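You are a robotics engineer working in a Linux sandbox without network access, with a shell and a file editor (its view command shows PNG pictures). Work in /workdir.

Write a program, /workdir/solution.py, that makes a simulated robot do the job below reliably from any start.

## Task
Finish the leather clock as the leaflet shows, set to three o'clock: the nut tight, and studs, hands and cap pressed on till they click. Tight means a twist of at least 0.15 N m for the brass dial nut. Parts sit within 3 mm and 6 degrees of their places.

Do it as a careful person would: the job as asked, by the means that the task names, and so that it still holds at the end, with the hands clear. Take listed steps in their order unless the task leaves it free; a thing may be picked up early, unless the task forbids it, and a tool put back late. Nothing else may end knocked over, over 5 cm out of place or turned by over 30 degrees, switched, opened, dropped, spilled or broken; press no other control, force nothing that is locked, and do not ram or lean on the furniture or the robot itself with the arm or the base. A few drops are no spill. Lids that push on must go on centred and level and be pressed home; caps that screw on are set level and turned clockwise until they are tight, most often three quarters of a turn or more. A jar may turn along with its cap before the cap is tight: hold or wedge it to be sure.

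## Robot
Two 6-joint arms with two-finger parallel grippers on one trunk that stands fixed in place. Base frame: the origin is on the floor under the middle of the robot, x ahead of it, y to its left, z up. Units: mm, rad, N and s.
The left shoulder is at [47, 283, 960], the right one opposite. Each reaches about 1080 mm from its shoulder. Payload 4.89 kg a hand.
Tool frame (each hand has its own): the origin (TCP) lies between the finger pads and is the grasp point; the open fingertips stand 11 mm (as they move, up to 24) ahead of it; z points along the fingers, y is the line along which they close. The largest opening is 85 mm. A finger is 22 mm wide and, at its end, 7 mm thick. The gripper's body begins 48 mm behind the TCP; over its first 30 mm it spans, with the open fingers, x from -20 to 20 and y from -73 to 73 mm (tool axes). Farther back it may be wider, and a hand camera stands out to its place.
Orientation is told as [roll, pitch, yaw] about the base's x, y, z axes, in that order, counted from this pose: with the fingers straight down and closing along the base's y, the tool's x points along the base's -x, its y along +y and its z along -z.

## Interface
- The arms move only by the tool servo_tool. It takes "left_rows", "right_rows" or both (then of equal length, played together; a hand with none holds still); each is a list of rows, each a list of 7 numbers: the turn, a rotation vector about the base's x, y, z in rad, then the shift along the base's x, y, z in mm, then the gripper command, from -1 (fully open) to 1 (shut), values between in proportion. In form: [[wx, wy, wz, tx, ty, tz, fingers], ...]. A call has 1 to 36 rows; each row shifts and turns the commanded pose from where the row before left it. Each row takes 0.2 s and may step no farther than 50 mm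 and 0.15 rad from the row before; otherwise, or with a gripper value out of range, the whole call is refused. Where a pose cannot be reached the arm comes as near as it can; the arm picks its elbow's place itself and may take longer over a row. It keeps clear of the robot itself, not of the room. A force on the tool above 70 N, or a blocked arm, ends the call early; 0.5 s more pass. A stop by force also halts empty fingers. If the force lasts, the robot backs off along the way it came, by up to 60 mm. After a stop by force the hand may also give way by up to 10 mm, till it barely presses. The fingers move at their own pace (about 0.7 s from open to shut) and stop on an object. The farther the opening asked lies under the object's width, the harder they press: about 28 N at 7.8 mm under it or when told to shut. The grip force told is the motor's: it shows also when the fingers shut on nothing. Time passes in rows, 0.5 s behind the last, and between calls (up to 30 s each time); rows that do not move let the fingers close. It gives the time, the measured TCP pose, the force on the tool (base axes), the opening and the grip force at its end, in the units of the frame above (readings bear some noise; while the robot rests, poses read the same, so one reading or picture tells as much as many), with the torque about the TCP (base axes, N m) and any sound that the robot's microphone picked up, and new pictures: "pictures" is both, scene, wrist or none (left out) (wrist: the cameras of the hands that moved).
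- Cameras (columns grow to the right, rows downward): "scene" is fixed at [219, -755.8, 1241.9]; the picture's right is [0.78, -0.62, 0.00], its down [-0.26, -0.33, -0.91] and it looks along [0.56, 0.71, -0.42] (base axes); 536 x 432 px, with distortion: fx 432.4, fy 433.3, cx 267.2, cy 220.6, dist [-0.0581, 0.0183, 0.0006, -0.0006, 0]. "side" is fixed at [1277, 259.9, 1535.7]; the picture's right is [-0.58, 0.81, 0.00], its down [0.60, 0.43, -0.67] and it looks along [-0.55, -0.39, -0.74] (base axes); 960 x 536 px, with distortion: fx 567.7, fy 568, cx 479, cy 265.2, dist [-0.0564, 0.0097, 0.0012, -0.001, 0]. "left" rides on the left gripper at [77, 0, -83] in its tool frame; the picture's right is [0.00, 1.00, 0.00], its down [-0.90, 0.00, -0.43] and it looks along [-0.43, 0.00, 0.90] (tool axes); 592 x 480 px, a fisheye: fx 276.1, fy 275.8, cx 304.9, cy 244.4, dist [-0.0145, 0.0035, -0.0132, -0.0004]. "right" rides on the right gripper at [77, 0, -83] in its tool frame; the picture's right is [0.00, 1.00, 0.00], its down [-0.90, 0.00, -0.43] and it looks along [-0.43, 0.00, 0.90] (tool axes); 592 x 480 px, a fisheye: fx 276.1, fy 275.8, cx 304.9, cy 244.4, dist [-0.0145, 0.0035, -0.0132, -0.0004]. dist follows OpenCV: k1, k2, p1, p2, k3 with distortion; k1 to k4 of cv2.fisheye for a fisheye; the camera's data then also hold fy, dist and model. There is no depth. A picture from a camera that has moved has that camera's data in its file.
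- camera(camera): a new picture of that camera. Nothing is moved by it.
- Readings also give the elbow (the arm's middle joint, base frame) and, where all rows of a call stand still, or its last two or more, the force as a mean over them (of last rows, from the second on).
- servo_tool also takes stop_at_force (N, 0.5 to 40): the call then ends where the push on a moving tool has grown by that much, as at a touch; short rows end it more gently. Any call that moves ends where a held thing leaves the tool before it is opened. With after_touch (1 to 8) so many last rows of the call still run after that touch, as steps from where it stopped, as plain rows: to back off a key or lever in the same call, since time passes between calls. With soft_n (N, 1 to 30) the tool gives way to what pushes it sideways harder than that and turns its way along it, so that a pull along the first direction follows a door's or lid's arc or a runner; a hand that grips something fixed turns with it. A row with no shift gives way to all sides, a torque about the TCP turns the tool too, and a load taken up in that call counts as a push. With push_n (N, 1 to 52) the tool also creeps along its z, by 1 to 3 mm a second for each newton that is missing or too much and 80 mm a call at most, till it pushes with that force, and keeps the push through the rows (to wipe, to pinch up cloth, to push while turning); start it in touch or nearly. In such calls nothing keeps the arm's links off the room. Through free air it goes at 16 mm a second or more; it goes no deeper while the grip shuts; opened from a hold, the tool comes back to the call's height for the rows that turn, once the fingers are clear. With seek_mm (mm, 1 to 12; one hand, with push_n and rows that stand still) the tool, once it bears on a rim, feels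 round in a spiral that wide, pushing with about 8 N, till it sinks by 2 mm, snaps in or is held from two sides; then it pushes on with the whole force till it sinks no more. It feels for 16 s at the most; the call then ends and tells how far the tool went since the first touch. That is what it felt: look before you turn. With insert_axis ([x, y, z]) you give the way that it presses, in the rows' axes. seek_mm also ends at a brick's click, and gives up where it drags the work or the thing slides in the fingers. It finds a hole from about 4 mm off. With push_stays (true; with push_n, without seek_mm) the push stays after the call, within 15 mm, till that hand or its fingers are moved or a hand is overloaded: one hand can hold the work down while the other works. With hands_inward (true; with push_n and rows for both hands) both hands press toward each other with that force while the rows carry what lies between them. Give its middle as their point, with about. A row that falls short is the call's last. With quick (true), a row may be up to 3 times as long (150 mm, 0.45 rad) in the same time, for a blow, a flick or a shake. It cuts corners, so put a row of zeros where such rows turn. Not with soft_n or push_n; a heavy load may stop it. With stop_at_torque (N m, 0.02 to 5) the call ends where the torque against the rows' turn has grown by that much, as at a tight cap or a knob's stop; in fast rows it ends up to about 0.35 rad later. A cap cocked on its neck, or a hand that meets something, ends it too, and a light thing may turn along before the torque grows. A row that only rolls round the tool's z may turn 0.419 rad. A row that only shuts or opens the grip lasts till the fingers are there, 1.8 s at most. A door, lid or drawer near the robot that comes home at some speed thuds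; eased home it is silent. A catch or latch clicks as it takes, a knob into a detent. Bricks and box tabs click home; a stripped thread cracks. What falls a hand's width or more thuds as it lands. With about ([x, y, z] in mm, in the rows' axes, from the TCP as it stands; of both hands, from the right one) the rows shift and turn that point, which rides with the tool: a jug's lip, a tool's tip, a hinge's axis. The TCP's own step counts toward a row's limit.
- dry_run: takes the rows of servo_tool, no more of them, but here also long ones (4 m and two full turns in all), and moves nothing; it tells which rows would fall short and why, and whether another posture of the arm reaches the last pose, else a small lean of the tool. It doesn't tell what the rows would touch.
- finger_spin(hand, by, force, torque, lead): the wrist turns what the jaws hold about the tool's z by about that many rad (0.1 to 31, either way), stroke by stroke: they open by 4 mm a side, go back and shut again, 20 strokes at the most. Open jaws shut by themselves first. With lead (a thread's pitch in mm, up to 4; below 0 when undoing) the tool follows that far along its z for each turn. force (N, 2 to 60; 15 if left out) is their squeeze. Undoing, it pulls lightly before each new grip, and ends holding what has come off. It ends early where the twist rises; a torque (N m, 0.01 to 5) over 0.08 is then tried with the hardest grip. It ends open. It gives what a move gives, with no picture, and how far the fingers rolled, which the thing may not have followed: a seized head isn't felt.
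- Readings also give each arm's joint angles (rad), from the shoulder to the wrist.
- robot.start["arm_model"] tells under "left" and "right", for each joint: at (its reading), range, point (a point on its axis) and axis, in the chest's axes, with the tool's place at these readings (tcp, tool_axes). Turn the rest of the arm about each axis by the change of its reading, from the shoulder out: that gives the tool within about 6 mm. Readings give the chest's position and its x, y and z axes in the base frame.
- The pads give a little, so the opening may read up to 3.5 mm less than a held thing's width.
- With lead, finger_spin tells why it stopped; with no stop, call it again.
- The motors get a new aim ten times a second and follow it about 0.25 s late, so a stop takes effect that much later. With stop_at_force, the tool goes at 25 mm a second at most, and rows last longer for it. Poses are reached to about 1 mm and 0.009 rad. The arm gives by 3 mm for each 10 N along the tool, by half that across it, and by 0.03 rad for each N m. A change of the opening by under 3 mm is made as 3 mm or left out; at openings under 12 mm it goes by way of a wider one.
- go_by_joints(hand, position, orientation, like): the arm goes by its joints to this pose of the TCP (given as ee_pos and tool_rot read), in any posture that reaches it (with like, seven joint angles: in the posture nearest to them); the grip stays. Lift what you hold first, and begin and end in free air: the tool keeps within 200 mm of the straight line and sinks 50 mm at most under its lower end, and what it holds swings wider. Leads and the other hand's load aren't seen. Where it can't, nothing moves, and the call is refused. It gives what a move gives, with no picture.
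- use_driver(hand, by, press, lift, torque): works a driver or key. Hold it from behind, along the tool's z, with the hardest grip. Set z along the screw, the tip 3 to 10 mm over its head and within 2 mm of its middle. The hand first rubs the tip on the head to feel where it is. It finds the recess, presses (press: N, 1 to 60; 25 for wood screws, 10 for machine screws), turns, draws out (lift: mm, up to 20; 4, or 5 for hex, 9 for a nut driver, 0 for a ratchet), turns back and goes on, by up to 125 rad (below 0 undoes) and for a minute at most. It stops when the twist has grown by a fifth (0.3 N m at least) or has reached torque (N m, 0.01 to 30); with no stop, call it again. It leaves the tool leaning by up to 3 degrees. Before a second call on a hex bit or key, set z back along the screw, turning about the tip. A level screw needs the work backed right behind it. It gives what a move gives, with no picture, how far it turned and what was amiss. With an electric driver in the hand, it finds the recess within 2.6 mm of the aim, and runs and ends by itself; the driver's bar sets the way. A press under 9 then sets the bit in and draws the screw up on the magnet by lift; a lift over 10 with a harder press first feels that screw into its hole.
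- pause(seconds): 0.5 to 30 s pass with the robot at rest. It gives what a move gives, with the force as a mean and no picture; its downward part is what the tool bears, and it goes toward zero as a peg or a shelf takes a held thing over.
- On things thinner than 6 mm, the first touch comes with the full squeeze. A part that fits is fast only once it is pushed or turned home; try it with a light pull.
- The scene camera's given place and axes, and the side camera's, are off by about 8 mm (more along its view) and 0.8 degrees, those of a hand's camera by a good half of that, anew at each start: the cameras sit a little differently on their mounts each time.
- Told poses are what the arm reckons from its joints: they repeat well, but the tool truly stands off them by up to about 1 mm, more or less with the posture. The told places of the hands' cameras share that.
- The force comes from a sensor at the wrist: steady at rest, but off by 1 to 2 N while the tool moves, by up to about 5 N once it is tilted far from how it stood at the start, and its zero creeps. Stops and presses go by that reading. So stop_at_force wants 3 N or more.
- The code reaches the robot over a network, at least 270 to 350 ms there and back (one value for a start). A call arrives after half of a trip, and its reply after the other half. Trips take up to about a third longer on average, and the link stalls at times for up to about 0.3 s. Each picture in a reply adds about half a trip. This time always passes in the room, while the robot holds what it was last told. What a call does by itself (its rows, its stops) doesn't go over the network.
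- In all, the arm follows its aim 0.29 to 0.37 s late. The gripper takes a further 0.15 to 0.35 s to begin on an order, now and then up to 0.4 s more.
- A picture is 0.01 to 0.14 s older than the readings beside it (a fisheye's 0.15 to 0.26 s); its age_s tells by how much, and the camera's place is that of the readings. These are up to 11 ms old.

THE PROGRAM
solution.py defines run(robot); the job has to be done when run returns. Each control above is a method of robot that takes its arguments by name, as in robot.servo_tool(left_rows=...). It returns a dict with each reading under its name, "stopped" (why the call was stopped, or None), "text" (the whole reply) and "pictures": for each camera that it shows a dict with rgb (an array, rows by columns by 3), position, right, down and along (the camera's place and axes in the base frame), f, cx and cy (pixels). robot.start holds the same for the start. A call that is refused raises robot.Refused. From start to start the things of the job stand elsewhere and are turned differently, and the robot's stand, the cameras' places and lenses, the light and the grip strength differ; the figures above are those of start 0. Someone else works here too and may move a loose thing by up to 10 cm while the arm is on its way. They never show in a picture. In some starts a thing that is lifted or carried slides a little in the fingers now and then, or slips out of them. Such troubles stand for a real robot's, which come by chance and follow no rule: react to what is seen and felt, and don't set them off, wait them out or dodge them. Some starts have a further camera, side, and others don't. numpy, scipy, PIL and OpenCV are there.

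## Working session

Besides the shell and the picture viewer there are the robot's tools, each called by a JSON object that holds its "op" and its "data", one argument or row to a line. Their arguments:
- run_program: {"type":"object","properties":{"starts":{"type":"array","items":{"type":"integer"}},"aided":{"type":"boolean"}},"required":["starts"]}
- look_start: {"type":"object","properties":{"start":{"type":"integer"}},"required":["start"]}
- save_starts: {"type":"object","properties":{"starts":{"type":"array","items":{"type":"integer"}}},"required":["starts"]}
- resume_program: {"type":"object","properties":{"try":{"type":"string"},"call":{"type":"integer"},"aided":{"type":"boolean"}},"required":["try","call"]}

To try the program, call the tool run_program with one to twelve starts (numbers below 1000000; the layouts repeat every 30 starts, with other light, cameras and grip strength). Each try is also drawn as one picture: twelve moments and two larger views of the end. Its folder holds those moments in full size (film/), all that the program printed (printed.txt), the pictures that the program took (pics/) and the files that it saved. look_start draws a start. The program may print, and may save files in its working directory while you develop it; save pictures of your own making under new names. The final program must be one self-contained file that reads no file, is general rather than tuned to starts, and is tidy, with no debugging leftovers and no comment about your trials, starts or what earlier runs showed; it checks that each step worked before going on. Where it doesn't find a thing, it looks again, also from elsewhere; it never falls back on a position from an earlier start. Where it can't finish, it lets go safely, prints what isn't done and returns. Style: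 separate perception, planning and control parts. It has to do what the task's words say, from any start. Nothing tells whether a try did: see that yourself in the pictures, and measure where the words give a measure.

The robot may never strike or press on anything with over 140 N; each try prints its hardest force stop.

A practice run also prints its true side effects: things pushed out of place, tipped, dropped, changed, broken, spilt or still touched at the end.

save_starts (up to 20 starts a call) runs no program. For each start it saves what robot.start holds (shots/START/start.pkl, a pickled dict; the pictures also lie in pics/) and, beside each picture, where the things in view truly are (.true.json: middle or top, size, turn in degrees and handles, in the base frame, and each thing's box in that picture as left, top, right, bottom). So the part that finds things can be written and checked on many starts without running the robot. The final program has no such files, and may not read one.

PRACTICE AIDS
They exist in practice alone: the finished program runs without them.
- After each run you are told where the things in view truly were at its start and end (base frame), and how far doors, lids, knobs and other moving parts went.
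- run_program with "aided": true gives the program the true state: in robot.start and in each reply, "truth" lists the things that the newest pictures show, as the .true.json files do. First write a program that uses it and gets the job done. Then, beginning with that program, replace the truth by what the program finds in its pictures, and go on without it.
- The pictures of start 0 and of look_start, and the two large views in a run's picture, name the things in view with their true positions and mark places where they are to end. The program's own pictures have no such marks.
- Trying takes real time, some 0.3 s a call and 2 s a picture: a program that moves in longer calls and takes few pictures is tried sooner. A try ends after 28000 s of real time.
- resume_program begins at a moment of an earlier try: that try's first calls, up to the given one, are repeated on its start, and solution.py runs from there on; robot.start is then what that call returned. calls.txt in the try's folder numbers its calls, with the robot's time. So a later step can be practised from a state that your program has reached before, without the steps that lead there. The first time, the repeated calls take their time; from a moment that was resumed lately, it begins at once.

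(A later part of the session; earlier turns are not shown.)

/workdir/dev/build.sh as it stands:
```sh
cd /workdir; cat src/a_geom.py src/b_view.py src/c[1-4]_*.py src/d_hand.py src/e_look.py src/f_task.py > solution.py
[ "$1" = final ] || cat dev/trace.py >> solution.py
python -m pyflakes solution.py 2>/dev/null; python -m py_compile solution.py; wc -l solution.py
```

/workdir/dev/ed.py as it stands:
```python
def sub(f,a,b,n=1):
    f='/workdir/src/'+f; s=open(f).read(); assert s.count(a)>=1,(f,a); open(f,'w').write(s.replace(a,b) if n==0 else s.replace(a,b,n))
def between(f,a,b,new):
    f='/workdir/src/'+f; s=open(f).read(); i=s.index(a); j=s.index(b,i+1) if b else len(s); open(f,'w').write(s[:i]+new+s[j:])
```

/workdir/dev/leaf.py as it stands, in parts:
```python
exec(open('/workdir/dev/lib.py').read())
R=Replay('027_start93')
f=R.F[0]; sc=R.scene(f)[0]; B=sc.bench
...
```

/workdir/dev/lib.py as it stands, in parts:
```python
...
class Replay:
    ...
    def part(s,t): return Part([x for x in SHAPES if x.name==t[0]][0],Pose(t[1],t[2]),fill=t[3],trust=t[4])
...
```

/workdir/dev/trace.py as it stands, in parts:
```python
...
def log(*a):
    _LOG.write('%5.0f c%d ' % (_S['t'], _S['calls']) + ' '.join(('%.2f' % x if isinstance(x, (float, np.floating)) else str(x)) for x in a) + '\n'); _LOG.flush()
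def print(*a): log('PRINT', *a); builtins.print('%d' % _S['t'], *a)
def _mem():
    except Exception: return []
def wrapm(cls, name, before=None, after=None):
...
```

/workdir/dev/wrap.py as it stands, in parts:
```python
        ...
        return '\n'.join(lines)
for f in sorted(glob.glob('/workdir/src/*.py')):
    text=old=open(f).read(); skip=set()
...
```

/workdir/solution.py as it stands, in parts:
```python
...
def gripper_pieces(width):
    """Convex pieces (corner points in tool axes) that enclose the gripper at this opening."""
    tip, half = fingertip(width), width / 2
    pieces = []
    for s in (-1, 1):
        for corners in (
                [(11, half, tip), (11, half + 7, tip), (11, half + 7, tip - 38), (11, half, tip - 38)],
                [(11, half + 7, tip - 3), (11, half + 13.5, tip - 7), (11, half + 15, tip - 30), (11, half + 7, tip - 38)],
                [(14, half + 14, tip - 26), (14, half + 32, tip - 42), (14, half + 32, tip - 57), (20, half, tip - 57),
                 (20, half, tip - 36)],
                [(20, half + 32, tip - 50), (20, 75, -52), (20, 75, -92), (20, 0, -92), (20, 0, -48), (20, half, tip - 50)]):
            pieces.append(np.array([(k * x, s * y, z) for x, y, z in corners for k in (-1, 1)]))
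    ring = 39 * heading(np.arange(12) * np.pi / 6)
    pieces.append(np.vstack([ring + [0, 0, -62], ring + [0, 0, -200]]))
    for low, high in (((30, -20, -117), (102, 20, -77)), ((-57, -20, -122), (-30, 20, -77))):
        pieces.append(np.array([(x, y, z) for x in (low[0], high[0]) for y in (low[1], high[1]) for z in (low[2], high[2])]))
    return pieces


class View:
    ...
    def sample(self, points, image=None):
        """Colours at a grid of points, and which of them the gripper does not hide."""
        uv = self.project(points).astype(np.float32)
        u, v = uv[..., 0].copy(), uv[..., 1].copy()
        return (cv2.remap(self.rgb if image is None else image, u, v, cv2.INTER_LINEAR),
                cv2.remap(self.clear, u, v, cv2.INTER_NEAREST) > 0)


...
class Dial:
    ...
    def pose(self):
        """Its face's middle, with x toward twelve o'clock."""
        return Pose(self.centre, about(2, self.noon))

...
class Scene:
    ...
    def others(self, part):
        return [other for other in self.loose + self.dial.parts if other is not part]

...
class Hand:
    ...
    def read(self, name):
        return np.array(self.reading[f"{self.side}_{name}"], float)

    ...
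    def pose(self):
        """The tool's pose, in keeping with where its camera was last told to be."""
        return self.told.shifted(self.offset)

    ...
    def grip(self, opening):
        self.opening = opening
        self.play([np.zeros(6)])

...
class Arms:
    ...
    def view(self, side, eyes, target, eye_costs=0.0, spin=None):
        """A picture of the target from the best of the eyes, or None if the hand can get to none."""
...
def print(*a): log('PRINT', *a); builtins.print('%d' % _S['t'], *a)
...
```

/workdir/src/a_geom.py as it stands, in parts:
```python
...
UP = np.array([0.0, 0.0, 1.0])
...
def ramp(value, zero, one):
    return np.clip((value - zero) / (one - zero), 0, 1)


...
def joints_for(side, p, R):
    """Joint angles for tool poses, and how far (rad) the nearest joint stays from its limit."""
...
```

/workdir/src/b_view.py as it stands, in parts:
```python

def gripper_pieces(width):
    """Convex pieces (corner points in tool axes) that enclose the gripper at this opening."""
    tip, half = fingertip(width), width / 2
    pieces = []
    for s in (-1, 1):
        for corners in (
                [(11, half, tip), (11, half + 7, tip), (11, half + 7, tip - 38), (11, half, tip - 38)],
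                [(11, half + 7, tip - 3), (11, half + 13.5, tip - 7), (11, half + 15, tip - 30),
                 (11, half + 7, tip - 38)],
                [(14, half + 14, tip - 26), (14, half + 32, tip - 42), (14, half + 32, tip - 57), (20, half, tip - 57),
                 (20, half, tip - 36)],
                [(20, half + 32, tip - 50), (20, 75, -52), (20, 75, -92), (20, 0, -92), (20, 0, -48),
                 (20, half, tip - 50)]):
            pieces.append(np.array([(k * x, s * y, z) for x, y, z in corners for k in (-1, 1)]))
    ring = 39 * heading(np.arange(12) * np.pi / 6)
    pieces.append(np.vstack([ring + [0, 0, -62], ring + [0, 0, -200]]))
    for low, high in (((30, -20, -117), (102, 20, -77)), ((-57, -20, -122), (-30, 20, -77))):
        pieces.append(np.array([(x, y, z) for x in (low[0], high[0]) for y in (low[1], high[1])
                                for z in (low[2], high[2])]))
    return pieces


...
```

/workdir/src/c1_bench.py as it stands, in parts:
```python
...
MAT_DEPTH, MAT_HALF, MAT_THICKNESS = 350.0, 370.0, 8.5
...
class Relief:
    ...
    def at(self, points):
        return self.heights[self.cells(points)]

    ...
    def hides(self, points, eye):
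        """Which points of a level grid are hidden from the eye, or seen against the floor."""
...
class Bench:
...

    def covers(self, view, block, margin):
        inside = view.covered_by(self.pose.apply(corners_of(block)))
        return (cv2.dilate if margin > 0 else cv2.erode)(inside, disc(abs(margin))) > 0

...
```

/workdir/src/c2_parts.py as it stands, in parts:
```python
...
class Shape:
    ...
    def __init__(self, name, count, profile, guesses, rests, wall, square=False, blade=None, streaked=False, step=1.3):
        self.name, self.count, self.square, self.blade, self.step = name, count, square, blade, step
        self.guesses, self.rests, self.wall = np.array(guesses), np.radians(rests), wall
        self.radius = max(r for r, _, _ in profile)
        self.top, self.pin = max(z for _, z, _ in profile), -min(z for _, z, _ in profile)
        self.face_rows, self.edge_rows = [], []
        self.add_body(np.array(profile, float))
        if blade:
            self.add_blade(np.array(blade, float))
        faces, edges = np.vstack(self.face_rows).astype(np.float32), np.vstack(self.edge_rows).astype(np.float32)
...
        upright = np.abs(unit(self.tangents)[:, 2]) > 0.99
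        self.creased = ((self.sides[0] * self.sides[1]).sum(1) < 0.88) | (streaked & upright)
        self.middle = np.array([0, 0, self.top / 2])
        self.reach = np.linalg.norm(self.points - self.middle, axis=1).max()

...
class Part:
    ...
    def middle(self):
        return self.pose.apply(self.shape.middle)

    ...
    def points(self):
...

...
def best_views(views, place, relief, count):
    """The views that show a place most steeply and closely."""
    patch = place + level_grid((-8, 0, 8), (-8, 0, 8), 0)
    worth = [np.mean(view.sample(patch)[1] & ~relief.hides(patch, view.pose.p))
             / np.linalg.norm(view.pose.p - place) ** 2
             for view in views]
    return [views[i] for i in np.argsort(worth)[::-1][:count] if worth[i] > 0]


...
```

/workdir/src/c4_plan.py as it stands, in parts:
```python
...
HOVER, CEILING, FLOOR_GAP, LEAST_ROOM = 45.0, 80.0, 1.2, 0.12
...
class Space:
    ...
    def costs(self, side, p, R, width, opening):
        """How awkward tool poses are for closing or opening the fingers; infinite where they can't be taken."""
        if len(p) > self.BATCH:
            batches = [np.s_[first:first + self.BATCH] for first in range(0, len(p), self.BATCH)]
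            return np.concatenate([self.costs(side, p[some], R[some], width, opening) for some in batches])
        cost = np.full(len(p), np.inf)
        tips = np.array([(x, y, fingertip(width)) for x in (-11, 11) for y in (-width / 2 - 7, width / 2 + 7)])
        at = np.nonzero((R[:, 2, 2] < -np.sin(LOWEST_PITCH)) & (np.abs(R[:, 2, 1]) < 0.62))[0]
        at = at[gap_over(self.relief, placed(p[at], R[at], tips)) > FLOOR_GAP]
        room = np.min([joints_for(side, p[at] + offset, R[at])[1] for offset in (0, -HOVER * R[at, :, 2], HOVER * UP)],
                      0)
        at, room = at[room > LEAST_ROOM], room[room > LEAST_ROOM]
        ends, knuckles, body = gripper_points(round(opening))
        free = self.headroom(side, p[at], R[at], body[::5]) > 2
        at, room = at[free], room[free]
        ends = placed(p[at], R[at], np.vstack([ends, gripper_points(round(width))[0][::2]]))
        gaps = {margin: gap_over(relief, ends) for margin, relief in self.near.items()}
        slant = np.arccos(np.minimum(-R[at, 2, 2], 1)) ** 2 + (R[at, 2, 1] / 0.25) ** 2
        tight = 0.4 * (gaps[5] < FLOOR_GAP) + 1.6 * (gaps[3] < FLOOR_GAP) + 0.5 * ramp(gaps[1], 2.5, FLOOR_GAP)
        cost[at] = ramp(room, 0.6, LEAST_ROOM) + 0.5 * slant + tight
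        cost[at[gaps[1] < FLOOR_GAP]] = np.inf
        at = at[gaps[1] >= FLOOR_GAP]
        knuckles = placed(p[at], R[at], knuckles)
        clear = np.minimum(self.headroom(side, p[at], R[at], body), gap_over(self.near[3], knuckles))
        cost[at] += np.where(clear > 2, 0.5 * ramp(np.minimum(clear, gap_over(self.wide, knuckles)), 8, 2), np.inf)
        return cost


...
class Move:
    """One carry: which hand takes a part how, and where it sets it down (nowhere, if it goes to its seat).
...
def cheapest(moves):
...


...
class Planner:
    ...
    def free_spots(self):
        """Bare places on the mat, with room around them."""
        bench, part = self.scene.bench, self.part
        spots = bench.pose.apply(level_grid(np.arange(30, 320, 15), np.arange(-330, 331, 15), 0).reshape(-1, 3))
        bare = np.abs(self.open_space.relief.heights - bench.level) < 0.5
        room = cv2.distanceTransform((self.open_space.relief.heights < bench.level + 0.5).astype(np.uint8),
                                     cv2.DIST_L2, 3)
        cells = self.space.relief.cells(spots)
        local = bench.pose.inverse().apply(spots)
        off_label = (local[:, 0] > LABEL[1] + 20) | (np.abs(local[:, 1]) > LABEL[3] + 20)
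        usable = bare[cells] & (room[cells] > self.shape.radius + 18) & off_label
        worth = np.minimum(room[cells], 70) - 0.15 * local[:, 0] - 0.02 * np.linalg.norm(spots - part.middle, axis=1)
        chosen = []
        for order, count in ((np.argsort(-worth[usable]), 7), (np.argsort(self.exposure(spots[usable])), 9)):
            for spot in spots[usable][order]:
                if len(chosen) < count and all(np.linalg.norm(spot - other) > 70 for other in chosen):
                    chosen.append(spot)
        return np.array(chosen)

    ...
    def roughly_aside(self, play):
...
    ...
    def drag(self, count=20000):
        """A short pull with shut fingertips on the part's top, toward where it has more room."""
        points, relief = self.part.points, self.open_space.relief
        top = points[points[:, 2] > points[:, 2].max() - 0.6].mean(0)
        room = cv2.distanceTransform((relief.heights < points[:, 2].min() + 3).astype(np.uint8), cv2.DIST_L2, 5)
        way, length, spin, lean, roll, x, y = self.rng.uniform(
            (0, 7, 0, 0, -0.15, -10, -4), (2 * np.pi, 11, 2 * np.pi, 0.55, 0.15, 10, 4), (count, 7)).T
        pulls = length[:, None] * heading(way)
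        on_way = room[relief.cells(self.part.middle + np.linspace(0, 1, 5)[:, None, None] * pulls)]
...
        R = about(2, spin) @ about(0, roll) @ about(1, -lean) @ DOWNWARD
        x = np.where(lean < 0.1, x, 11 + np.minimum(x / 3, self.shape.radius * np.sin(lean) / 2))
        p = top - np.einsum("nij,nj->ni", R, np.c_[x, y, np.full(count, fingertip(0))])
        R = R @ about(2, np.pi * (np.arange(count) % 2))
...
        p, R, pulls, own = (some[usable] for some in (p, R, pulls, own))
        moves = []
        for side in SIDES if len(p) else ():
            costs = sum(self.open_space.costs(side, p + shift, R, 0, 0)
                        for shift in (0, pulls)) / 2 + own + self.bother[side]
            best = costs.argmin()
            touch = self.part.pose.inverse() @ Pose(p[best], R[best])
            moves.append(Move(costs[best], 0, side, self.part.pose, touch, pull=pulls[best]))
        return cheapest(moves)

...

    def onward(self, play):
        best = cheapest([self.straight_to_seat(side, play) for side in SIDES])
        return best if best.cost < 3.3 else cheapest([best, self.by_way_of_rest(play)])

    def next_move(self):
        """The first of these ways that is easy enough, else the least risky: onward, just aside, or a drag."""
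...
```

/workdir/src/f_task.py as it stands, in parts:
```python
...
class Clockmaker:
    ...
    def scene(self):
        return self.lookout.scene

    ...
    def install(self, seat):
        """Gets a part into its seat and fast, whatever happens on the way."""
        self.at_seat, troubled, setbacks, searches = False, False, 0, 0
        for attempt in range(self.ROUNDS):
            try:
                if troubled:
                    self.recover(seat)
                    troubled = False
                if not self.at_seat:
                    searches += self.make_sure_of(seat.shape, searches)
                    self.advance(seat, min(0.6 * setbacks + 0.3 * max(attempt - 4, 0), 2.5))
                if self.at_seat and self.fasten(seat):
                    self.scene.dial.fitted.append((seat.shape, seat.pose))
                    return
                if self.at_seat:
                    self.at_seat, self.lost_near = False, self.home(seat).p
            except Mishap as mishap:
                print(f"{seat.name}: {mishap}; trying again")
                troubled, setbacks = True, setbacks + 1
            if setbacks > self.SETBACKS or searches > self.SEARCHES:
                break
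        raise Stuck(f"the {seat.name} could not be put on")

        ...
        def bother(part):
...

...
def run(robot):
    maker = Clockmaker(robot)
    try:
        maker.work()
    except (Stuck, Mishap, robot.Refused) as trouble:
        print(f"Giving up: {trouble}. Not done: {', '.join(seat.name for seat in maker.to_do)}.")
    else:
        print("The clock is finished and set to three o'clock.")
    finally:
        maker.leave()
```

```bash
            grips = true_grips(self.shape)
            across = (np.abs(grips.R[:, 1, 1]) > 0.99) | (self.shape.blade is None)
            grips = grips.only((grips.own_costs < 1.5) & across)
            costs = seat_poses(self.open_space, side, self.seat, self.scene.dial, grips)[1].min(0) + grips.own_costs
            self.seating[side] = grips.only(np.isfinite(costs)), costs[np.isfinite(costs)]
        return self.seating[side]

    def onward_costs(self, places, axes):
        """What it would cost to take the part from each of these poses to its seat."""
        costs = np.full(len(axes), np.inf)
        for side in SIDES:
            grips, seating = self.seating_grips(side)
            if not len(seating):
                continue
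            for flip in self.flips:
                taking = grips.costs(self.open_space, side, places, axes @ flip, self.PLAY)
                costs = np.minimum(costs, (taking + seating).min(1))
        return costs

''')
sub('c4_plan.py','''        self.spots = self.free_spots()
''','''        self.flips = about(2, np.array([0.0] if self.shape.blade else [0, np.pi]))
        self.spots = self.free_spots()
''')
sub('c4_plan.py','''        flips = about(2, np.array([0.0] if self.shape.blade else [0, np.pi]))
        places, axes = np.repeat(places[keep], len(flips), 0), (axes[keep, None] @ flips).reshape(-1, 3, 3)
''','''        places, further = (np.repeat(some[keep], len(self.flips), 0) for some in (places, further))
        axes = (axes[keep, None] @ self.flips).reshape(-1, 3, 3)
''')
sub('c4_plan.py','''        table = (0.5 * grips.only(few).costs(self.open_space, side, places, axes, self.PLAY, drops, True) + costs[few] + 0.5 * drops
                 + np.repeat(further[keep], len(flips))[:, None])''','''        letting_go = grips.only(few).costs(self.open_space, side, places, axes, self.PLAY, drops, blind=True)
        table = costs[few] + 0.5 * (letting_go + drops) + further[:, None]''')
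sub('c4_plan.py','''        return Move(table.min(), costs[best], side, Pose(self.part.pose.p, taken[best]), grips[best], grips.widths[best], play,
                    Pose(places[row] + drops[row, column] * UP, axes[row]))''','''        return Move(table.min(), costs[best], side, Pose(self.part.pose.p, taken[best]), grips[best],
                    grips.widths[best], play, Pose(places[row] + drops[row, column] * UP, axes[row]))''')
sub('c4_plan.py','"""A carry to a pose from which the part can go to its seat, or falls upright; failing that, to one that is nearer upright."""',
'"""A carry to a pose from which the part can go to its seat or falls upright; else to one nearer upright."""')
sub('c4_plan.py','''        if self.part.tilt > 2.2 if self.shape.blade else not self.shape.pin and 0.8 < self.part.tilt < 2.2:
            places, axes = self.rest_poses(BLADE_RAISED if self.shape.blade else ON_ITS_RIM)
            moves += [self.set_down(side, play, places, axes, self.DETOUR + self.rng.random(len(places))) for side in SIDES]''',
'''        on_back, on_side = self.part.tilt > 2.2, 0.8 < self.part.tilt < 2.2
        if on_back if self.shape.blade else on_side and not self.shape.pin:
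            places, axes = self.rest_poses(BLADE_RAISED if self.shape.blade else ON_ITS_RIM)
            further = self.DETOUR + self.rng.random(len(places))
            moves += [self.set_down(side, play, places, axes, further) for side in SIDES]''')
sub('c4_plan.py','''        places = np.repeat(self.spots, 6, 0) - axes @ self.shape.middle * [1, 1, 0] + (2 + pose.p[2] - self.part.points[:, 2].min()) * UP''',
'''        height = 2 + pose.p[2] - self.part.points[:, 2].min()
        places = np.repeat(self.spots, 6, 0) - axes @ self.shape.middle * [1, 1, 0] + height * UP''')
sub('c4_plan.py','''    def roughly_aside(self, play):
''','''    def roughly_aside(self, play):
        """A carry by any grip, out of a tight place to a free spot."""
''')
sub('c4_plan.py','''            own = grips.own_costs + 0.6 * (self.PLAY - play) + self.bother[side] + self.chance * self.rng.random(len(grips.p))
            moves.append(self.put_aside(side, grips, grips.costs(self.space, side, pose.p, pose.R[None], play)[0] + own, play))''',
'''            costs = grips.costs(self.space, side, pose.p, pose.R[None], play)[0] + grips.own_costs
            costs += 0.6 * (self.PLAY - play) + self.bother[side] + self.chance * self.rng.random(len(costs))
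            moves.append(self.put_aside(side, grips, costs, play))''')
sub('c4_plan.py','''        return cheapest([Move(cost, 0, side, self.part.pose, self.part.pose.inverse() @ Pose(p[0], tool_axes), pull=16 * way)
                         for side in SIDES for tool_axes, cost in zip(R, self.space.costs(side, p - 5 * UP, R, 0, 0) + self.bother[side])])''',
'''        touches = [self.part.pose.inverse() @ Pose(*pose) for pose in zip(p, R)]
        return cheapest([Move(cost + self.bother[side], 0, side, self.part.pose, touch, pull=16 * way)
                         for side in SIDES for touch, cost in zip(touches, self.space.costs(side, p - 5 * UP, R, 0, 0))])''')
sub('c4_plan.py','''        tried = []
        for way, handicap in ((self.topple, 1.5 * self.chance), (lambda: self.onward(self.PLAY), 0), (lambda: self.onward(self.PLAY / 2), 0),
                              (lambda: self.roughly_aside(self.PLAY), 1), (lambda: self.roughly_aside(self.PLAY / 2), 1), (self.drag, 8 + self.chance * self.rng.normal())):
''','''        ways = ((self.topple, 1.5 * self.chance),
                (lambda: self.onward(self.PLAY), 0), (lambda: self.onward(self.PLAY / 2), 0),
                (lambda: self.roughly_aside(self.PLAY), 1), (lambda: self.roughly_aside(self.PLAY / 2), 1),
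                (self.drag, 8 + self.chance * self.rng.normal()))
        tried = []
        for way, handicap in ways:
''')
sub('c4_plan.py','"""Which hand presses a part home with its fingertips, astride the shaft if need be, and the tool\'s last pose on the dial."""',
'"""Which hand presses a part home with its fingertips, astride the shaft if need be, and its pose on the dial."""')
sub('c4_plan.py','''    relief.heights[relief.cells(dial.centre + level_grid(range(-5, 6), range(-5, 6), 0))] -= SHAFT_HEIGHT * (not seat.shape.pin)''',
'''    if not seat.shape.pin:
        relief.heights[relief.cells(dial.centre + level_grid(range(-5, 6), range(-5, 6), 0))] -= SHAFT_HEIGHT''')
sub('c4_plan.py','''    count = int(np.ceil(max(np.abs(last - first).max() / 0.12, np.linalg.norm(goal.p - start.p) / (10 if low else 40), 1)))''',
'''    length = np.linalg.norm(goal.p - start.p)
    count = int(np.ceil(max(np.abs(last - first).max() / 0.12, length / (10 if low else 40), 1)))''')
sub('c4_plan.py','''    turns, nods, rolls = (np.radians(a.ravel()) for a in np.meshgrid(np.arange(0, 360, 15), (-16, -6, 4, 12, 20), (-30, -15, 0, 15, 30)))''',
'''    angles = np.meshgrid(np.arange(0, 360, 15), (-16, -6, 4, 12, 20), (-30, -15, 0, 15, 30))
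    turns, nods, rolls = (np.radians(a.ravel()) for a in angles)''')
sub('c4_plan.py','''    motion = 0.5 * np.abs(q - joints_for(side, start.p, start.R)[0]).max(-1) if spin is None else 3 * np.abs(q[..., 5] - spin)''',
'''    now = joints_for(side, start.p, start.R)[0]
    motion = 0.5 * np.abs(q - now).max(-1) if spin is None else 3 * np.abs(q[..., 5] - spin)''')

sub('d_hand.py','''        return np.vstack([*gripper_points(round(max(self.width, self.opening)))] + ([self.load.points] if self.load else []))[::2]''',
'''        held = [self.load.points] if self.load else []
        return np.vstack(gripper_points(round(max(self.width, self.opening))) + held)[::2]''')
sub('d_hand.py','''        if not hand.follow(route(hand.side, hand.pose, goal, space, hand.points, True) + [goal], 12, 1, stop_at_force=12):''',
'''        way = route(hand.side, hand.pose, goal, space, hand.points, low=True)
        if not hand.follow(way + [goal], 12, 1, stop_at_force=12):''')
sub('e_look.py','''    CALIBRATION = ((-130''','''    # Viewpoints on the dial, as (ahead, aside, the wrist's spin).
    CALIBRATION = ((-130''')
sub('e_look.py','''                view = self.arms.view(side, centre + ahead * away - aside * outward(side) * np.cross(UP, away) + 185 * UP, centre, spin=spin)''',
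'''                eye = centre + ahead * away - aside * outward(side) * np.cross(UP, away) + 185 * UP
                view = self.arms.view(side, eye, centre, spin=spin)''')
sub('e_look.py','''        costs = np.array([6 * self.scene.screen.hides(patch, eye).mean() for eye in eyes]) + (eyes[:, 2] - place[2] - height) / 30
''','''        hidden = np.array([self.scene.screen.hides(patch, eye).mean() for eye in eyes])
        costs = 6 * hidden + (eyes[:, 2] - place[2] - height) / 30
''')
sub('e_look.py','''        if not plain and looks_bare(view, part) or alone.fill > 0.8 * part.fill and shift > 2.5 and unmoved < 0.6 * alone.score:''',
'''        gone = not plain and looks_bare(view, part)
        if gone or alone.fill > 0.8 * part.fill and shift > 2.5 and unmoved < 0.6 * alone.score:''')
sub('f_task.py','"""Looks for a part that has gone astray, and everywhere if none of its kind is at hand; says whether it came to that."""',
'"""Looks for a part gone astray, and everywhere if none of its kind is at hand; says if it came to that."""')
sub('f_task.py','''            return (np.linalg.norm(part.middle - hand.pose.p) + 3 * bench.beyond_mat(part.middle) - 500 * self.scene.dial.carries(part)
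                    + 300 * ramp(part.fill, 0.6, 0.2) + 200 * part.failed_grips + 300 * chance * self.lookout.rng.random())''',
'''            way = np.linalg.norm(part.middle - hand.pose.p) + 3 * bench.beyond_mat(part.middle)
            doubt = 300 * ramp(part.fill, 0.6, 0.2) + 200 * part.failed_grips
            return way + doubt - 500 * self.scene.dial.carries(part) + 300 * chance * self.lookout.rng.random()''')
sub('f_task.py','''        self.scene.loose.append(Part(shape, rest.shifted((self.scene.bench.level - rest.apply(shape.points)[:, 2].min()) * UP), trust=0.15))''',
'''        fall = rest.apply(shape.points)[:, 2].min() - self.scene.bench.level
        self.scene.loose.append(Part(shape, rest.shifted(-fall * UP), trust=0.15))''')
sub('f_task.py','''        move = planner.put_aside(hand.side, single_grip(hand.load.pose.inverse(), hand.width), np.zeros(1), planner.PLAY)''',
'''        grips = single_grip(hand.load.pose.inverse(), hand.width)
        move = planner.put_aside(hand.side, grips, np.zeros(1), planner.PLAY)''')
sub('f_task.py','''            axes, costs, gaps = seat_poses(Space(self.scene.obstacles()), hand.side, seat, dial, single_grip(grip, 2 * shape.radius))
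            tools = [Pose(self.home(seat).p, R) @ grip for R in axes]
            now = joints_for(hand.side, hand.pose.p, hand.pose.R)[0]
            costs = costs[:, 0] + [0.15 * np.abs(joints_for(hand.side, tool.p, tool.R)[0] - now).max() for tool in tools]
            if np.isinf(costs.min()):
                raise Mishap("the hand can't bring it there as it holds it")
            tool, on_dial = tools[costs.argmin()], dial.pose.R.T @ axes[costs.argmin()]
            self.arms.travel(hand.side, tool.shifted(start * UP - 32 * tool.R[:, 2]))
''','''            planned = plan_seating(self.scene, seat, hand.side, hand.pose, grip)
            if planned is None:
                raise Mishap("the hand can't bring it there as it holds it")
            on_dial, gap = planned
            tool = Pose(self.home(seat).p, dial.pose.R @ on_dial) @ grip
            self.arms.travel(hand.side, tool.shifted(start * UP - 32 * tool.R[:, 2]))
''')
sub('f_task.py','start, gaps[0])','start, gap)')
sub('c4_plan.py','''def plan_press(''','''def plan_seating(scene, seat, side, start, grip):
    """The held part's axes on the dial that suit the arm best, and how far above home it is let go; or None."""
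    dial, grips = scene.dial, single_grip(grip, 2 * seat.shape.radius)
    axes, costs, gaps = seat_poses(Space(scene.obstacles()), side, seat, dial, grips)
    joints = joints_for(side, (dial.pose @ seat.pose).p + axes @ grip.p, axes @ grip.R)[0]
    costs = costs[:, 0] + 0.15 * np.abs(joints - joints_for(side, start.p, start.R)[0]).max(1)
    return (dial.pose.R.T @ axes[costs.argmin()], gaps[0]) if np.isfinite(costs.min()) else None


def plan_turning(dial, seat, side, height, turned, by):
    """The tool's pose on the dial for holding a part on the shaft from above and turning it by some angle."""
    def room(on_dial):
        tool = dial.pose @ on_dial
        return joints_for(side, tool.p, about(2, by / 2) @ tool.R)[1]

    above = (fingertip(2 * seat.shape.radius) + height + 3) * UP
    return max((seat.pose @ Pose(above, about(2, turned + flip) @ DOWNWARD) for flip in (0, np.pi)), key=room)


def plan_press(''')
between('f_task.py','        """Shuts the fingers from above','        if not tool or not','''        """Shuts the fingers from above on a part on the shaft, ready to turn it by some angle; gives the hand."""
        hand = self.arms.hands[self.arms.active]
        on_dial = plan_turning(self.scene.dial, seat, hand.side, height, turned, by)
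        tool = self.over_dial(hand.side, on_dial, 2 * seat.shape.radius + 9)
''')
sub('f_task.py','"""Pushes on a seated part with the fingertips; gives how far above home it stays, or None if nothing is there."""',
'"""Pushes on a seated part with the fingertips; gives how far above home it stays, or None if it is missed."""')
sub('f_task.py','"""Turns the nut down till it is tight, then feels whether it is all the way down; says whether it was there."""',
'"""Turns the nut down till it is tight, then feels whether it is all the way down; says if it was there."""')
sub('f_task.py','''                hand.follow([Pose(hand.pose.p, about(2, -error * share) @ hand.pose.R) for share in np.linspace(0.1, 1, 10)], rest=1)''',
'''                turns = about(2, -error * np.linspace(0.1, 1, 10))
                hand.follow([Pose(hand.pose.p, R) for R in turns @ hand.pose.R], rest=1)''')
EOF
cp -r src /tmp/src_hand && python dev/wrap.py; diff /tmp/src_hand src | grep '^>' 
```

```text
>                 [(11, half + 7, tip - 3), (11, half + 13.5, tip - 7), (11, half + 15, tip - 30),
>                  (11, half + 7, tip - 38)],
>                 [(20, half + 32, tip - 50), (20, 75, -52), (20, 75, -92), (20, 0, -92), (20, 0, -48),
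>                  (20, half, tip - 50)]):
>         pieces.append(np.array([(x, y, z) for x in (low[0], high[0]) for y in (low[1], high[1])
>                                 for z in (low[2], high[2])]))
>         return np.linalg.norm(np.maximum(np.abs(local[..., :2] - [MAT_DEPTH / 2, 0]) - [MAT_DEPTH / 2, MAT_HALF], 0),
>                               axis=-1)
>         dark = ramp(shade, 0.8, 0.45) * np.maximum(ramp(warm, 0.55, 0.35) * ramp(pink, -0.2, 0.03),
>                                                    ramp(shade, 0.5, 0.3))
>         self.points, self.normals, self.areas, self.material = (faces[:, :3], faces[:, 3:6], faces[:, 6],
>                                                                 faces[:, 7].astype(int))
>         self.marks, self.tangents, self.sides = (np.vstack([self.points, edges[:, :3]]), edges[:, 3:6],
>                                                  (edges[:, 6:9], edges[:, 9:]))
>         weights = np.array([np.c_[2 * area * shows, worth * (x * x - y * y)],
>                             np.c_[-area * shows * shows, worth * 2 * x * y]])
>         cells = (rays[:, :2] * (np.float32(self.corner[2] - eye[2]) / rays[:, 2:])
>                  + (eye - self.corner)[:2, None].astype(np.float32))
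>             coarse = np.array([cv2.resize(layer, None, fx=0.5, fy=0.5, interpolation=cv2.INTER_AREA)
>                                for layer in layers])
>         parts = [self.refine(middle, axes, (1, 1, 1, 2.5, 2.5, 2))
>                  for middle, axes in self.first_guesses(levels, tries)]
>     worth = [np.mean(view.sample(patch)[1] & ~relief.hides(patch, view.pose.p))
>              / np.linalg.norm(view.pose.p - place) ** 2
>     return min(np.linalg.norm((a.points - b.middle)[:, :2], axis=1).min() / b.shape.radius
>                for a, b in ((part, other), (other, part))) < 0.3
>     return [cv2.resize(layer.astype(np.float32), None, fx=2, fy=2, interpolation=cv2.INTER_NEAREST)
>             for layer in heights]
>         return (np.linalg.norm((part.middle - self.centre)[:2]) < DIAL_RADIUS + part.shape.radius
>                 and part.middle[2] > self.centre[2])
>             fit = np.linalg.solve(terms.T @ (terms * weights[:, None]) + np.diag([0.01, 0.01, 2]),
>                                   terms.T @ (edge * weights))
> WRIST_BALL = 62 * np.vstack([np.sin(a) * CIRCLE[::step] - np.cos(a) * UP
>                              for a, step in ((0, 48), (0.5, 8), (1, 4), (1.5, 4))])
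>         room = np.min([joints_for(side, p[at] + offset, R[at])[1] for offset in (0, -HOVER * R[at, :, 2], HOVER * UP)],
>                       0)
>     surely, maybe = (np.array([np.where(inside > margin, out, -99).max(1) for out in (y, -y)])
>                      for margin in (1.2, -1.3))
>     touches = [ramp(out - most[:, None], -1.2, 0) * (inside > 1.2) + np.float32(1e-9)
>                for out, most in zip((y, -y), surely)]
>         room = cv2.distanceTransform((self.open_space.relief.heights < bench.level + 0.5).astype(np.uint8),
>                                      cv2.DIST_L2, 3)
>         return Move(whole[best], costs[best], side, Pose(self.part.pose.p, axes[best]), grips[best],
>                     grips.widths[best], play)
>         few = np.concatenate([ranked[(kinds == kind).all(1)][:2 if self.shape.blade else 14]
>                               for kind in np.unique(kinds, axis=0)])
>             moves += [self.set_down(side, play, places, axes, further + self.chance * self.rng.random(len(further)))
>                       for side in SIDES]
>         return Move(table.min(), costs[best], side, pose, grips[best], grips.widths[best], play,
>                     Pose(places[row], axes[row]))
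>         usable = ((on_way.min(0) > on_way[0] - 1)
>                   & (self.part.middle[0] + pulls[:, 0] > self.scene.bench.table_edge + 20))
>         own = (sight_cost(R) + np.abs(y) / 4 + 0.3 * np.maximum(x - 10, 0) + 0.05 * length
>                + 0.25 * np.maximum(30 - on_way[-1], 0))
>             costs = sum(self.open_space.costs(side, p + shift, R, 0, 0)
>                         for shift in (0, pulls)) / 2 + own + self.bother[side]
>                          for side in SIDES
>                          for touch, cost in zip(touches, self.space.costs(side, p - 5 * UP, R, 0, 0))])
>     p = (home.p + height[:, None] * UP - R[:, :, 2] * fingertip(seat.press_opening)
>          + R[:, :, 1] * 3.5 * seat.shape.square)
>             self.aim = Pose(self.aim.p + 0.4 * (told.p - self.aim.p),
>                             turn(0.3 * turn_between(self.aim.R, told.R)) @ self.aim.R)
> CLEAR_MERIT = {TURQUOISE: 100, PYRAMID: 140, ROUND: 44, ROSETTE: 700, NUT: 250, HOUR_HAND: 180,
>                MINUTE_HAND: 200, CAP: 70}
>     CALIBRATION = ((-130, 0, 0), (-40, 110, 0.3), (-60, -90, -1.3), (-60, 60, 1.3), (-20, -20, 2.6), (-100, 70, -2.4),
>                    (-90, -50, 0.6))
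>             stale = sum(5 * ramp(np.linalg.norm((eyes - view.pose.p)[:, :2], axis=1), 1.7 * radius, 0.3 * radius)
>                         for view in [*earlier, *views])
```

```bash
cd /workdir && python - <<'EOF'
exec(open('/workdir/dev/ed.py').read())
between('a_geom.py','    pieces = []\n','    ring = 39','''    outlines = (
        [(11, half, tip), (11, half + 7, tip), (11, half + 7, tip - 38), (11, half, tip - 38)],
        [(11, half + 7, tip - 3), (11, half + 13.5, tip - 7), (11, half + 15, tip - 30), (11, half + 7, tip - 38)],
        [(14, half + 14, tip - 26), (14, half + 32, tip - 42), (14, half + 32, tip - 57), (20, half, tip - 57),
         (20, half, tip - 36)],
        [(20, half + 32, tip - 50), (20, 75, -52), (20, 75, -92), (20, 0, -92), (20, 0, -48), (20, half, tip - 50)])
    pieces = [np.array([(face * x, finger * y, z) for x, y, z in outline for face in (-1, 1)])
              for finger in (-1, 1) for outline in outlines]
''')
between('a_geom.py','    for low, high in','    return pieces','''    for xs, zs in (((30, 102), (-117, -77)), ((-57, -30), (-122, -77))):
        pieces.append(np.array([(x, y, z) for x in xs for y in (-20, 20) for z in zs]))
''')
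between('c1_bench.py','        return np.linalg.norm(np.maximum(np.abs(local','\n\n    def covers','''        beyond = np.abs(local[..., :2] - [MAT_DEPTH / 2, 0]) - [MAT_DEPTH / 2, MAT_HALF]
        return np.linalg.norm(np.maximum(beyond, 0), axis=-1)''')
between('c1_bench.py','        dark = ramp(shade, 0.8','        glint =','''        colourless = ramp(warm, 0.55, 0.35) * ramp(pink, -0.2, 0.03)
        dark = ramp(shade, 0.8, 0.45) * np.maximum(colourless, ramp(shade, 0.5, 0.3))
''')
between('c2_parts.py','        self.points, self.normals, self.areas','        upright =','''        self.points, self.normals = faces[:, :3], faces[:, 3:6]
        self.areas, self.material = faces[:, 6], faces[:, 7].astype(int)
        self.marks = np.vstack([self.points, edges[:, :3]])
        self.tangents, self.sides = edges[:, 3:6], (edges[:, 6:9], edges[:, 9:])
''')
between('c2_parts.py','    worth = [np.mean(view.sample(patch)','    return [views[i]','''    shown = [np.mean(view.sample(patch)[1] & ~relief.hides(patch, view.pose.p)) for view in views]
    worth = [share / np.linalg.norm(view.pose.p - place) ** 2 for share, view in zip(shown, views)]
''')
between('c4_plan.py','        room = np.min([joints_for(side, p[at]','        at, room = at[room','''        offsets = (0, -HOVER * R[at, :, 2], HOVER * UP)
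        room = np.min([joints_for(side, p[at] + offset, R[at])[1] for offset in offsets], 0)
''')
between('c4_plan.py','        room = cv2.distanceTransform((self.open_space','        cells = self.space','''        low = (self.open_space.relief.heights < bench.level + 0.5).astype(np.uint8)
        room = cv2.distanceTransform(low, cv2.DIST_L2, 3)
''')
between('c4_plan.py','            costs = sum(self.open_space.costs(side, p + shift','            best = costs.argmin()','''            first, last = (self.open_space.costs(side, p + shift, R, 0, 0) for shift in (0, pulls))
            costs = (first + last) / 2 + own + self.bother[side]
''')
between('c4_plan.py','        return cheapest([Move(cost + self.bother','\n\n    def onward(','''        costs = {side: self.space.costs(side, p - 5 * UP, R, 0, 0) + self.bother[side] for side in SIDES}
        return cheapest([Move(cost, 0, side, self.part.pose, touch, pull=16 * way)
                         for side in SIDES for touch, cost in zip(touches, costs[side])])''')
sub('f_task.py','''    except (Stuck, Mishap, robot.Refused) as trouble:''','''    except Exception as trouble:''')
sub('f_task.py','''            except Mishap as mishap:
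                print(''','''            except (Mishap, ValueError) as mishap:
                print(''')
EOF
python dev/wrap.py; sh dev/build.sh final; awk 'length>120' solution.py | wc -l
cat > dev/unused.py <<'EOF'
import ast,re,collections,builtins
src=open('/workdir/solution.py').read(); T=ast.parse(src)
cnt=collections.Counter(re.findall(r'[A-Za-z_]\w*',src))
names=set()
for n in ast.walk(T):
    if isinstance(n,(ast.FunctionDef,ast.ClassDef)): names.add(n.name)
    if isinstance(n,ast.Name) and isinstance(n.ctx,ast.Store): names.add(n.id)
    if isinstance(n,ast.Attribute) and isinstance(n.ctx,ast.Store): names.add(n.attr)
    if isinstance(n,ast.alias): names.add(n.asname or n.name)
print('once',[n for n in names if cnt[n]<2])
loads={n.attr for n in ast.walk(T) if isinstance(n,ast.Attribute) and isinstance(n.ctx,ast.Load)}
print('attr never read',{n.attr for n in ast.walk(T) if isinstance(n,ast.Attribute) and isinstance(n.ctx,ast.Store)}-loads)
G={n.id for s in T.body if not isinstance(s,(ast.FunctionDef,ast.ClassDef)) for n in ast.walk(s) if isinstance(n,ast.Name)}|{s.name for s in T.body if isinstance(s,(ast.FunctionDef,ast.ClassDef))}|{n.asname or n.name for n in ast.walk(T) if isinstance(n,ast.alias)}|set(dir(builtins))
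def funcs(b):
    for s in b:
        if isinstance(s,ast.ClassDef): yield from funcs(s.body)
        if isinstance(s,ast.FunctionDef): yield s
for f in funcs(T.body):
    st={n.id for n in ast.walk(f) if isinstance(n,ast.Name) and isinstance(n.ctx,ast.Store)}|{n.arg for n in ast.walk(f) if isinstance(n,ast.arg)}|{n.name for n in ast.walk(f) if isinstance(n,(ast.FunctionDef,ast.ExceptHandler)) and n is not f and n.name}
    ld={n.id for n in ast.walk(f) if isinstance(n,ast.Name) and isinstance(n.ctx,ast.Load)}
    if st-ld-{'_','self'}: print('unused in',f.name,st-ld-{'_','self'})
    if ld-st-G: print('UNDEFINED in',f.name,ld-st-G)
EOF
python dev/unused.py; cat dev/plan_test.py | head -40; cat dev/fd.sh
```

```text
2411 solution.py
0
once ['run', '__matmul__', '__getitem__']
attr never read set()
exec(open('/workdir/dev/lib.py').read())
BY={s.name:s for s in SHAPES}
def load(k):
    D,cal,V,B=scene(k); S=[d for d in D if d['tag']=='survey']; dial=[true_dial(x) for x in S if true_dial(x)][-1]
    B.clutter,B.sheets=map_clutter(V,B,[],90); sc=Scene(B,dial)
    f='/tmp/found2_%d.pkl'%k
    if not os.path.exists(f):
        F=find_parts({s:s.count for s in SHAPES},V,sc); pickle.dump([(p.shape.name,p.pose.p,p.pose.R) for p in F],open(f,'wb'))
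    sc.loose=[Part(BY[n],Pose(p,R)) for n,p,R in pickle.load(open(f,'rb'))]
    B.clutter,B.sheets=map_clutter(V,B,sc.loose,24); sc.redraw()
    return sc,V
if __name__=='__main__':
  for k in [int(a) for a in sys.argv[1:]]:
    sc,V=load(k); out=[]; t0=time.time()
    for seat in SEATS:
        c=[p for p in sc.loose if p.shape is seat.shape]
        if not c: out.append('none'); continue
        p=max(c,key=lambda p:min(np.linalg.norm(p.middle-o.middle) for o in sc.others(p)) if len(sc.others(p)) else 0); txt=seat.shape.name[:2]+'%d'%np.degrees(p.tilt); worst=0
        for i in range(5):
            m=Planner(sc,p,seat).next_move()
            if m is None: txt+=' FAIL%s'%sc.bench.pose.inverse().apply(p.middle).round(); break
            el=np.degrees(np.arcsin(min(1,-(m.taken@m.grip).R[2,2]))); worst=max(worst,m.risk+9*(m.pull is not None)); u=sc.bench.pose.inverse().apply(p.middle).round()
            if m.risk>3.5 or m.pull is not None: txt+=str(u[:2])
            txt+=' %s%.1f'%(m.side[0],m.risk)+('e%d'%el if el<60 else '')+('T' if m.opening-m.width<5 else '')
            if m.pull is not None: txt+='pull%s'%m.pull[:2].round(); p.pose=p.pose.shifted(m.pull); continue
            if m.rest is None: break
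            p.pose=m.rest; txt+='>%d'%np.degrees(p.tilt)
        sc.loose.remove(p); sc.dial.fitted.append((seat.shape,seat.pose)); out+=[txt]*bool(worst>3.5 or i>1 or 'FAIL' in txt)
    print(k,'%ds'%(time.time()-t0),' | '.join(out),flush=True)
export OMP_NUM_THREADS=1 OPENBLAS_NUM_THREADS=1; python dev/find_test.py 1 2 3 5 7 9 11 13 & python dev/find_test.py 14 15 17 22 26 27 28; waitTraceback (most recent call last):
  File "<stdin>", line 2, in <module>
  File "<string>", line 4, in between
ValueError: substring not found
```

```bash
cd /workdir && sed -n 1,25p src/a_geom.py; tail -22 src/a_geom.py; diff src_pre_tidy/a_geom.py src/a_geom.py
```

```text
"""Finishes the leather clock as its leaflet shows, set to three o'clock.

Perception reads the hands' cameras into a scene, planning chooses grips and routes in that scene, control moves the
arms, and the task part strings them together and checks each step. Units: mm, rad, N; poses are in the base frame.
"""
from functools import cached_property, lru_cache

import cv2
import numpy as np
from numpy.lib.stride_tricks import sliding_window_view
from scipy.ndimage import map_coordinates, maximum_filter1d
from scipy.optimize import least_squares, linear_sum_assignment, minimize
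from scipy.sparse import csr_matrix
from scipy.spatial.transform import Rotation


# ================================================ Geometry and robot ==================================================

UP = np.array([0.0, 0.0, 1.0])
DOWNWARD = np.diag([-1.0, 1.0, -1.0])
MIRROR = np.diag([1.0, -1.0, 1.0])
SIDES = ("right", "left")


def unit(v):
    if side == "left":
        p, R = p @ MIRROR, MIRROR @ R @ MIRROR
    wrist = p - HAND_LENGTH * R[..., :, 2] - BASE
    out = np.maximum(np.hypot(wrist[..., 0], wrist[..., 1]), SIDE_STEP + 1)
    swing = bearing(wrist) - np.arcsin(SIDE_STEP / out)
    M = about(2, -swing) @ R @ DOWNWARD
    pitch = np.arctan2(M[..., 0, 2], M[..., 2, 2])
    r = np.sqrt(out ** 2 - SIDE_STEP ** 2) - WRIST_LINK * np.cos(pitch)
    h = wrist[..., 2] + WRIST_LINK * np.sin(pitch)
    stretch = (r * r + h * h - UPPER_ARM ** 2 - FOREARM ** 2) / (2 * UPPER_ARM * FOREARM)
    elbow = np.arccos(np.clip(stretch, -1, 1))
    shoulder = np.arctan2(r, h) - np.arctan2(FOREARM * np.sin(elbow), UPPER_ARM + FOREARM * np.cos(elbow))
    q = np.stack([swing, shoulder, elbow, shoulder + elbow - pitch, np.pi / 2 + np.arcsin(np.clip(M[..., 1, 2], -1, 1)),
                  np.arctan2(-M[..., 1, 0], M[..., 1, 1])], -1)
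    room = np.minimum(q - JOINT_LOW, JOINT_HIGH - q).min(-1)
    return q, np.minimum(room, 1.2 - np.abs(q[..., 4] - np.pi / 2)) - np.maximum(stretch - 1, 0)


def tool_axes_for(side, q):
    pitch = q[..., 1] + q[..., 2] - q[..., 3]
    R = about(2, q[..., 0]) @ about(1, pitch) @ about(0, np.pi / 2 - q[..., 4]) @ about(2, -q[..., 5]) @ DOWNWARD
    return MIRROR @ R @ MIRROR if side == "left" else R
0a1,5
> """Finishes the leather clock as its leaflet shows, set to three o'clock.
> 
> Perception reads the hands' cameras into a scene, planning chooses grips and routes in that scene, control moves the
> arms, and the task part strings them together and checks each step. Units: mm, rad, N; poses are in the base frame.
> """
9a15,17
> 
> 
> # ================================================ Geometry and robot ==================================================
```

```bash
cd /workdir && python - <<'EOF'
exec(open('/workdir/dev/ed.py').read())
s=open('src/b_view.py').read(); i=s.index('\n\n# ======')
open('src/a_geom.py','a').write(s[:i]); open('src/b_view.py','w').write(s[i:])
between('a_geom.py','    pieces = []\n','    ring = 39','''    outlines = (
        [(11, half, tip), (11, half + 7, tip), (11, half + 7, tip - 38), (11, half, tip - 38)],
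        [(11, half + 7, tip - 3), (11, half + 13.5, tip - 7), (11, half + 15, tip - 30), (11, half + 7, tip - 38)],
        [(14, half + 14, tip - 26), (14, half + 32, tip - 42), (14, half + 32, tip - 57), (20, half, tip - 57),
         (20, half, tip - 36)],
        [(20, half + 32, tip - 50), (20, 75, -52), (20, 75, -92), (20, 0, -92), (20, 0, -48), (20, half, tip - 50)])
    pieces = [np.array([(face * x, finger * y, z) for x, y, z in outline for face in (-1, 1)])
              for finger in (-1, 1) for outline in outlines]
''')
between('a_geom.py','    for low, high in','    return pieces','''    for xs, zs in (((30, 102), (-117, -77)), ((-57, -30), (-122, -77))):
        pieces.append(np.array([(x, y, z) for x in xs for y in (-20, 20) for z in zs]))
''')
between('c1_bench.py','        return np.linalg.norm(np.maximum(np.abs(local','\n\n    def covers','''        beyond = np.abs(local[..., :2] - [MAT_DEPTH / 2, 0]) - [MAT_DEPTH / 2, MAT_HALF]
        return np.linalg.norm(np.maximum(beyond, 0), axis=-1)''')
between('c1_bench.py','        dark = ramp(shade, 0.8','        glint =','''        colourless = ramp(warm, 0.55, 0.35) * ramp(pink, -0.2, 0.03)
        dark = ramp(shade, 0.8, 0.45) * np.maximum(colourless, ramp(shade, 0.5, 0.3))
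''')
between('c2_parts.py','        self.points, self.normals, self.areas','        upright =','''        self.points, self.normals = faces[:, :3], faces[:, 3:6]
        self.areas, self.material = faces[:, 6], faces[:, 7].astype(int)
        self.marks = np.vstack([self.points, edges[:, :3]])
        self.tangents, self.sides = edges[:, 3:6], (edges[:, 6:9], edges[:, 9:])
''')
between('c2_parts.py','    worth = [np.mean(view.sample(patch)','    return [views[i]','''    shown = [np.mean(view.sample(patch)[1] & ~relief.hides(patch, view.pose.p)) for view in views]
    worth = [share / np.linalg.norm(view.pose.p - place) ** 2 for share, view in zip(shown, views)]
''')
between('c4_plan.py','        room = np.min([joints_for(side, p[at]','        at, room = at[room','''        offsets = (0, -HOVER * R[at, :, 2], HOVER * UP)
        room = np.min([joints_for(side, p[at] + offset, R[at])[1] for offset in offsets], 0)
''')
between('c4_plan.py','        room = cv2.distanceTransform((self.open_space','        cells = self.space','''        low = (self.open_space.relief.heights < bench.level + 0.5).astype(np.uint8)
        room = cv2.distanceTransform(low, cv2.DIST_L2, 3)
''')
between('c4_plan.py','            costs = sum(self.open_space.costs(side, p + shift','            best = costs.argmin()','''            first, last = (self.open_space.costs(side, p + shift, R, 0, 0) for shift in (0, pulls))
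            costs = (first + last) / 2 + own + self.bother[side]
''')
between('c4_plan.py','        return cheapest([Move(cost + self.bother','\n\n    def onward(','''        costs = {side: self.space.costs(side, p - 5 * UP, R, 0, 0) + self.bother[side] for side in SIDES}
        return cheapest([Move(cost, 0, side, self.part.pose, touch, pull=16 * way)
                         for side in SIDES for touch, cost in zip(touches, costs[side])])''')
sub('f_task.py','''    except (Stuck, Mishap, robot.Refused) as trouble:''','''    except Exception as trouble:''')
sub('f_task.py','''            except Mishap as mishap:
                print(''','''            except (Mishap, ValueError) as mishap:
                print(''')
# dev trace: show tracebacks of anything unexpected
t=open('dev/trace.py').read()
t=t.replace("def print(*a): log('PRINT', *a); builtins.print('%d' % _S['t'], *a)","""def print(*a):
    log('PRINT', *a); builtins.print('%d' % _S['t'], *a)
    import sys
    if sys.exc_info()[0] not in (None, Mishap, Stuck): log(traceback.format_exc()); builtins.print(traceback.format_exc()[-500:])""")
open('dev/trace.py','w').write(t)
EOF
python dev/wrap.py; sh dev/build.sh final; awk 'length>120' solution.py | wc -l; python dev/unused.py
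cat > dev/same.py <<'EOF'
"""Old and tidied sources must plan and fit alike."""
import glob,numpy as np,pickle,sys,time
def env(d):
    G={'__name__':'x'}
    src=open('/workdir/dev/lib.py').read().replace('/workdir/src/','/workdir/%s/'%d)
    exec(src,G); return G
_r=np.random.default_rng
np.random.default_rng=lambda s=5:_r(s)
out={}
for d in ('src_bak_027','src'):
    G=env(d); res=[]
    res.append(np.vstack(G['gripper_pieces'](30)).sum(0))
    for run in ('027_start93','027_start82'):
        R=G['Replay'](run); F=[f for f in R.F if f['leeway']>5]
        for f in F[::4]+F[-4:]:
            sc,part,views=R.scene(f)
            place=np.r_[part.middle[:2], max(part.points[:,2].min(), sc.bench.table)+8]
            fit=G['Fitter'](part.shape,place,views,sc,sc.others(part)).fit(expected=part); part.pose=fit.pose
            seat=[s for s in G['SEATS'][len(sc.dial.fitted):] if s.shape is part.shape][0]
            P=G['Planner'](sc,part,seat,0.3); m=P.next_move(); m2=P.roughly_aside(4.); m3=P.drag(); pr=G['plan_press'](sc,seat,'right')
            res.append(np.r_[fit.pose.p,fit.merit,m.cost,m.grip.p,min(m2.cost,99),min(m3.cost,99),pr[1].p])
    out[d]=res
for a,b in zip(*out.values()): print('same' if np.allclose(a,b,atol=1e-3) else ('DIFF',a,b),end=' ')
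EOF
time python dev/same.py
```

```text
2406 solution.py
0
once ['__getitem__', '__matmul__', 'run']
attr never read set()
same same same same same same same same same same ('DIFF', array([ 915.75, -422.75,  741.31,  190.61,    1.81,  -23.44,    1.06,   15.36,    1.63,    3.7 ,    0.  ,    0.  ,   70.25]), array([ 915.75, -422.75,  741.31,  190.61,    2.22,  -21.56,   -1.08,   13.85,    1.61,    3.6 ,    0.  ,    0.  ,   70.25])) ('DIFF', array([ 957.44, -377.51,  749.81,  201.52,    3.44,   19.99,    0.  ,   12.5 ,    0.93,    0.43,    0.  ,    0.  ,   70.25]), array([ 957.44, -377.51,  749.81,  201.52,    3.44,   19.99,    0.  ,   12.5 ,    0.89,    0.46,    0.  ,    0.  ,   70.25])) same same same same same same same same same same same same same 
real	3m12.612s
user	3m16.763s
sys	0m2.727s
```

```bash
cd /workdir && sh dev/build.sh
```

```text
2505 solution.py
```

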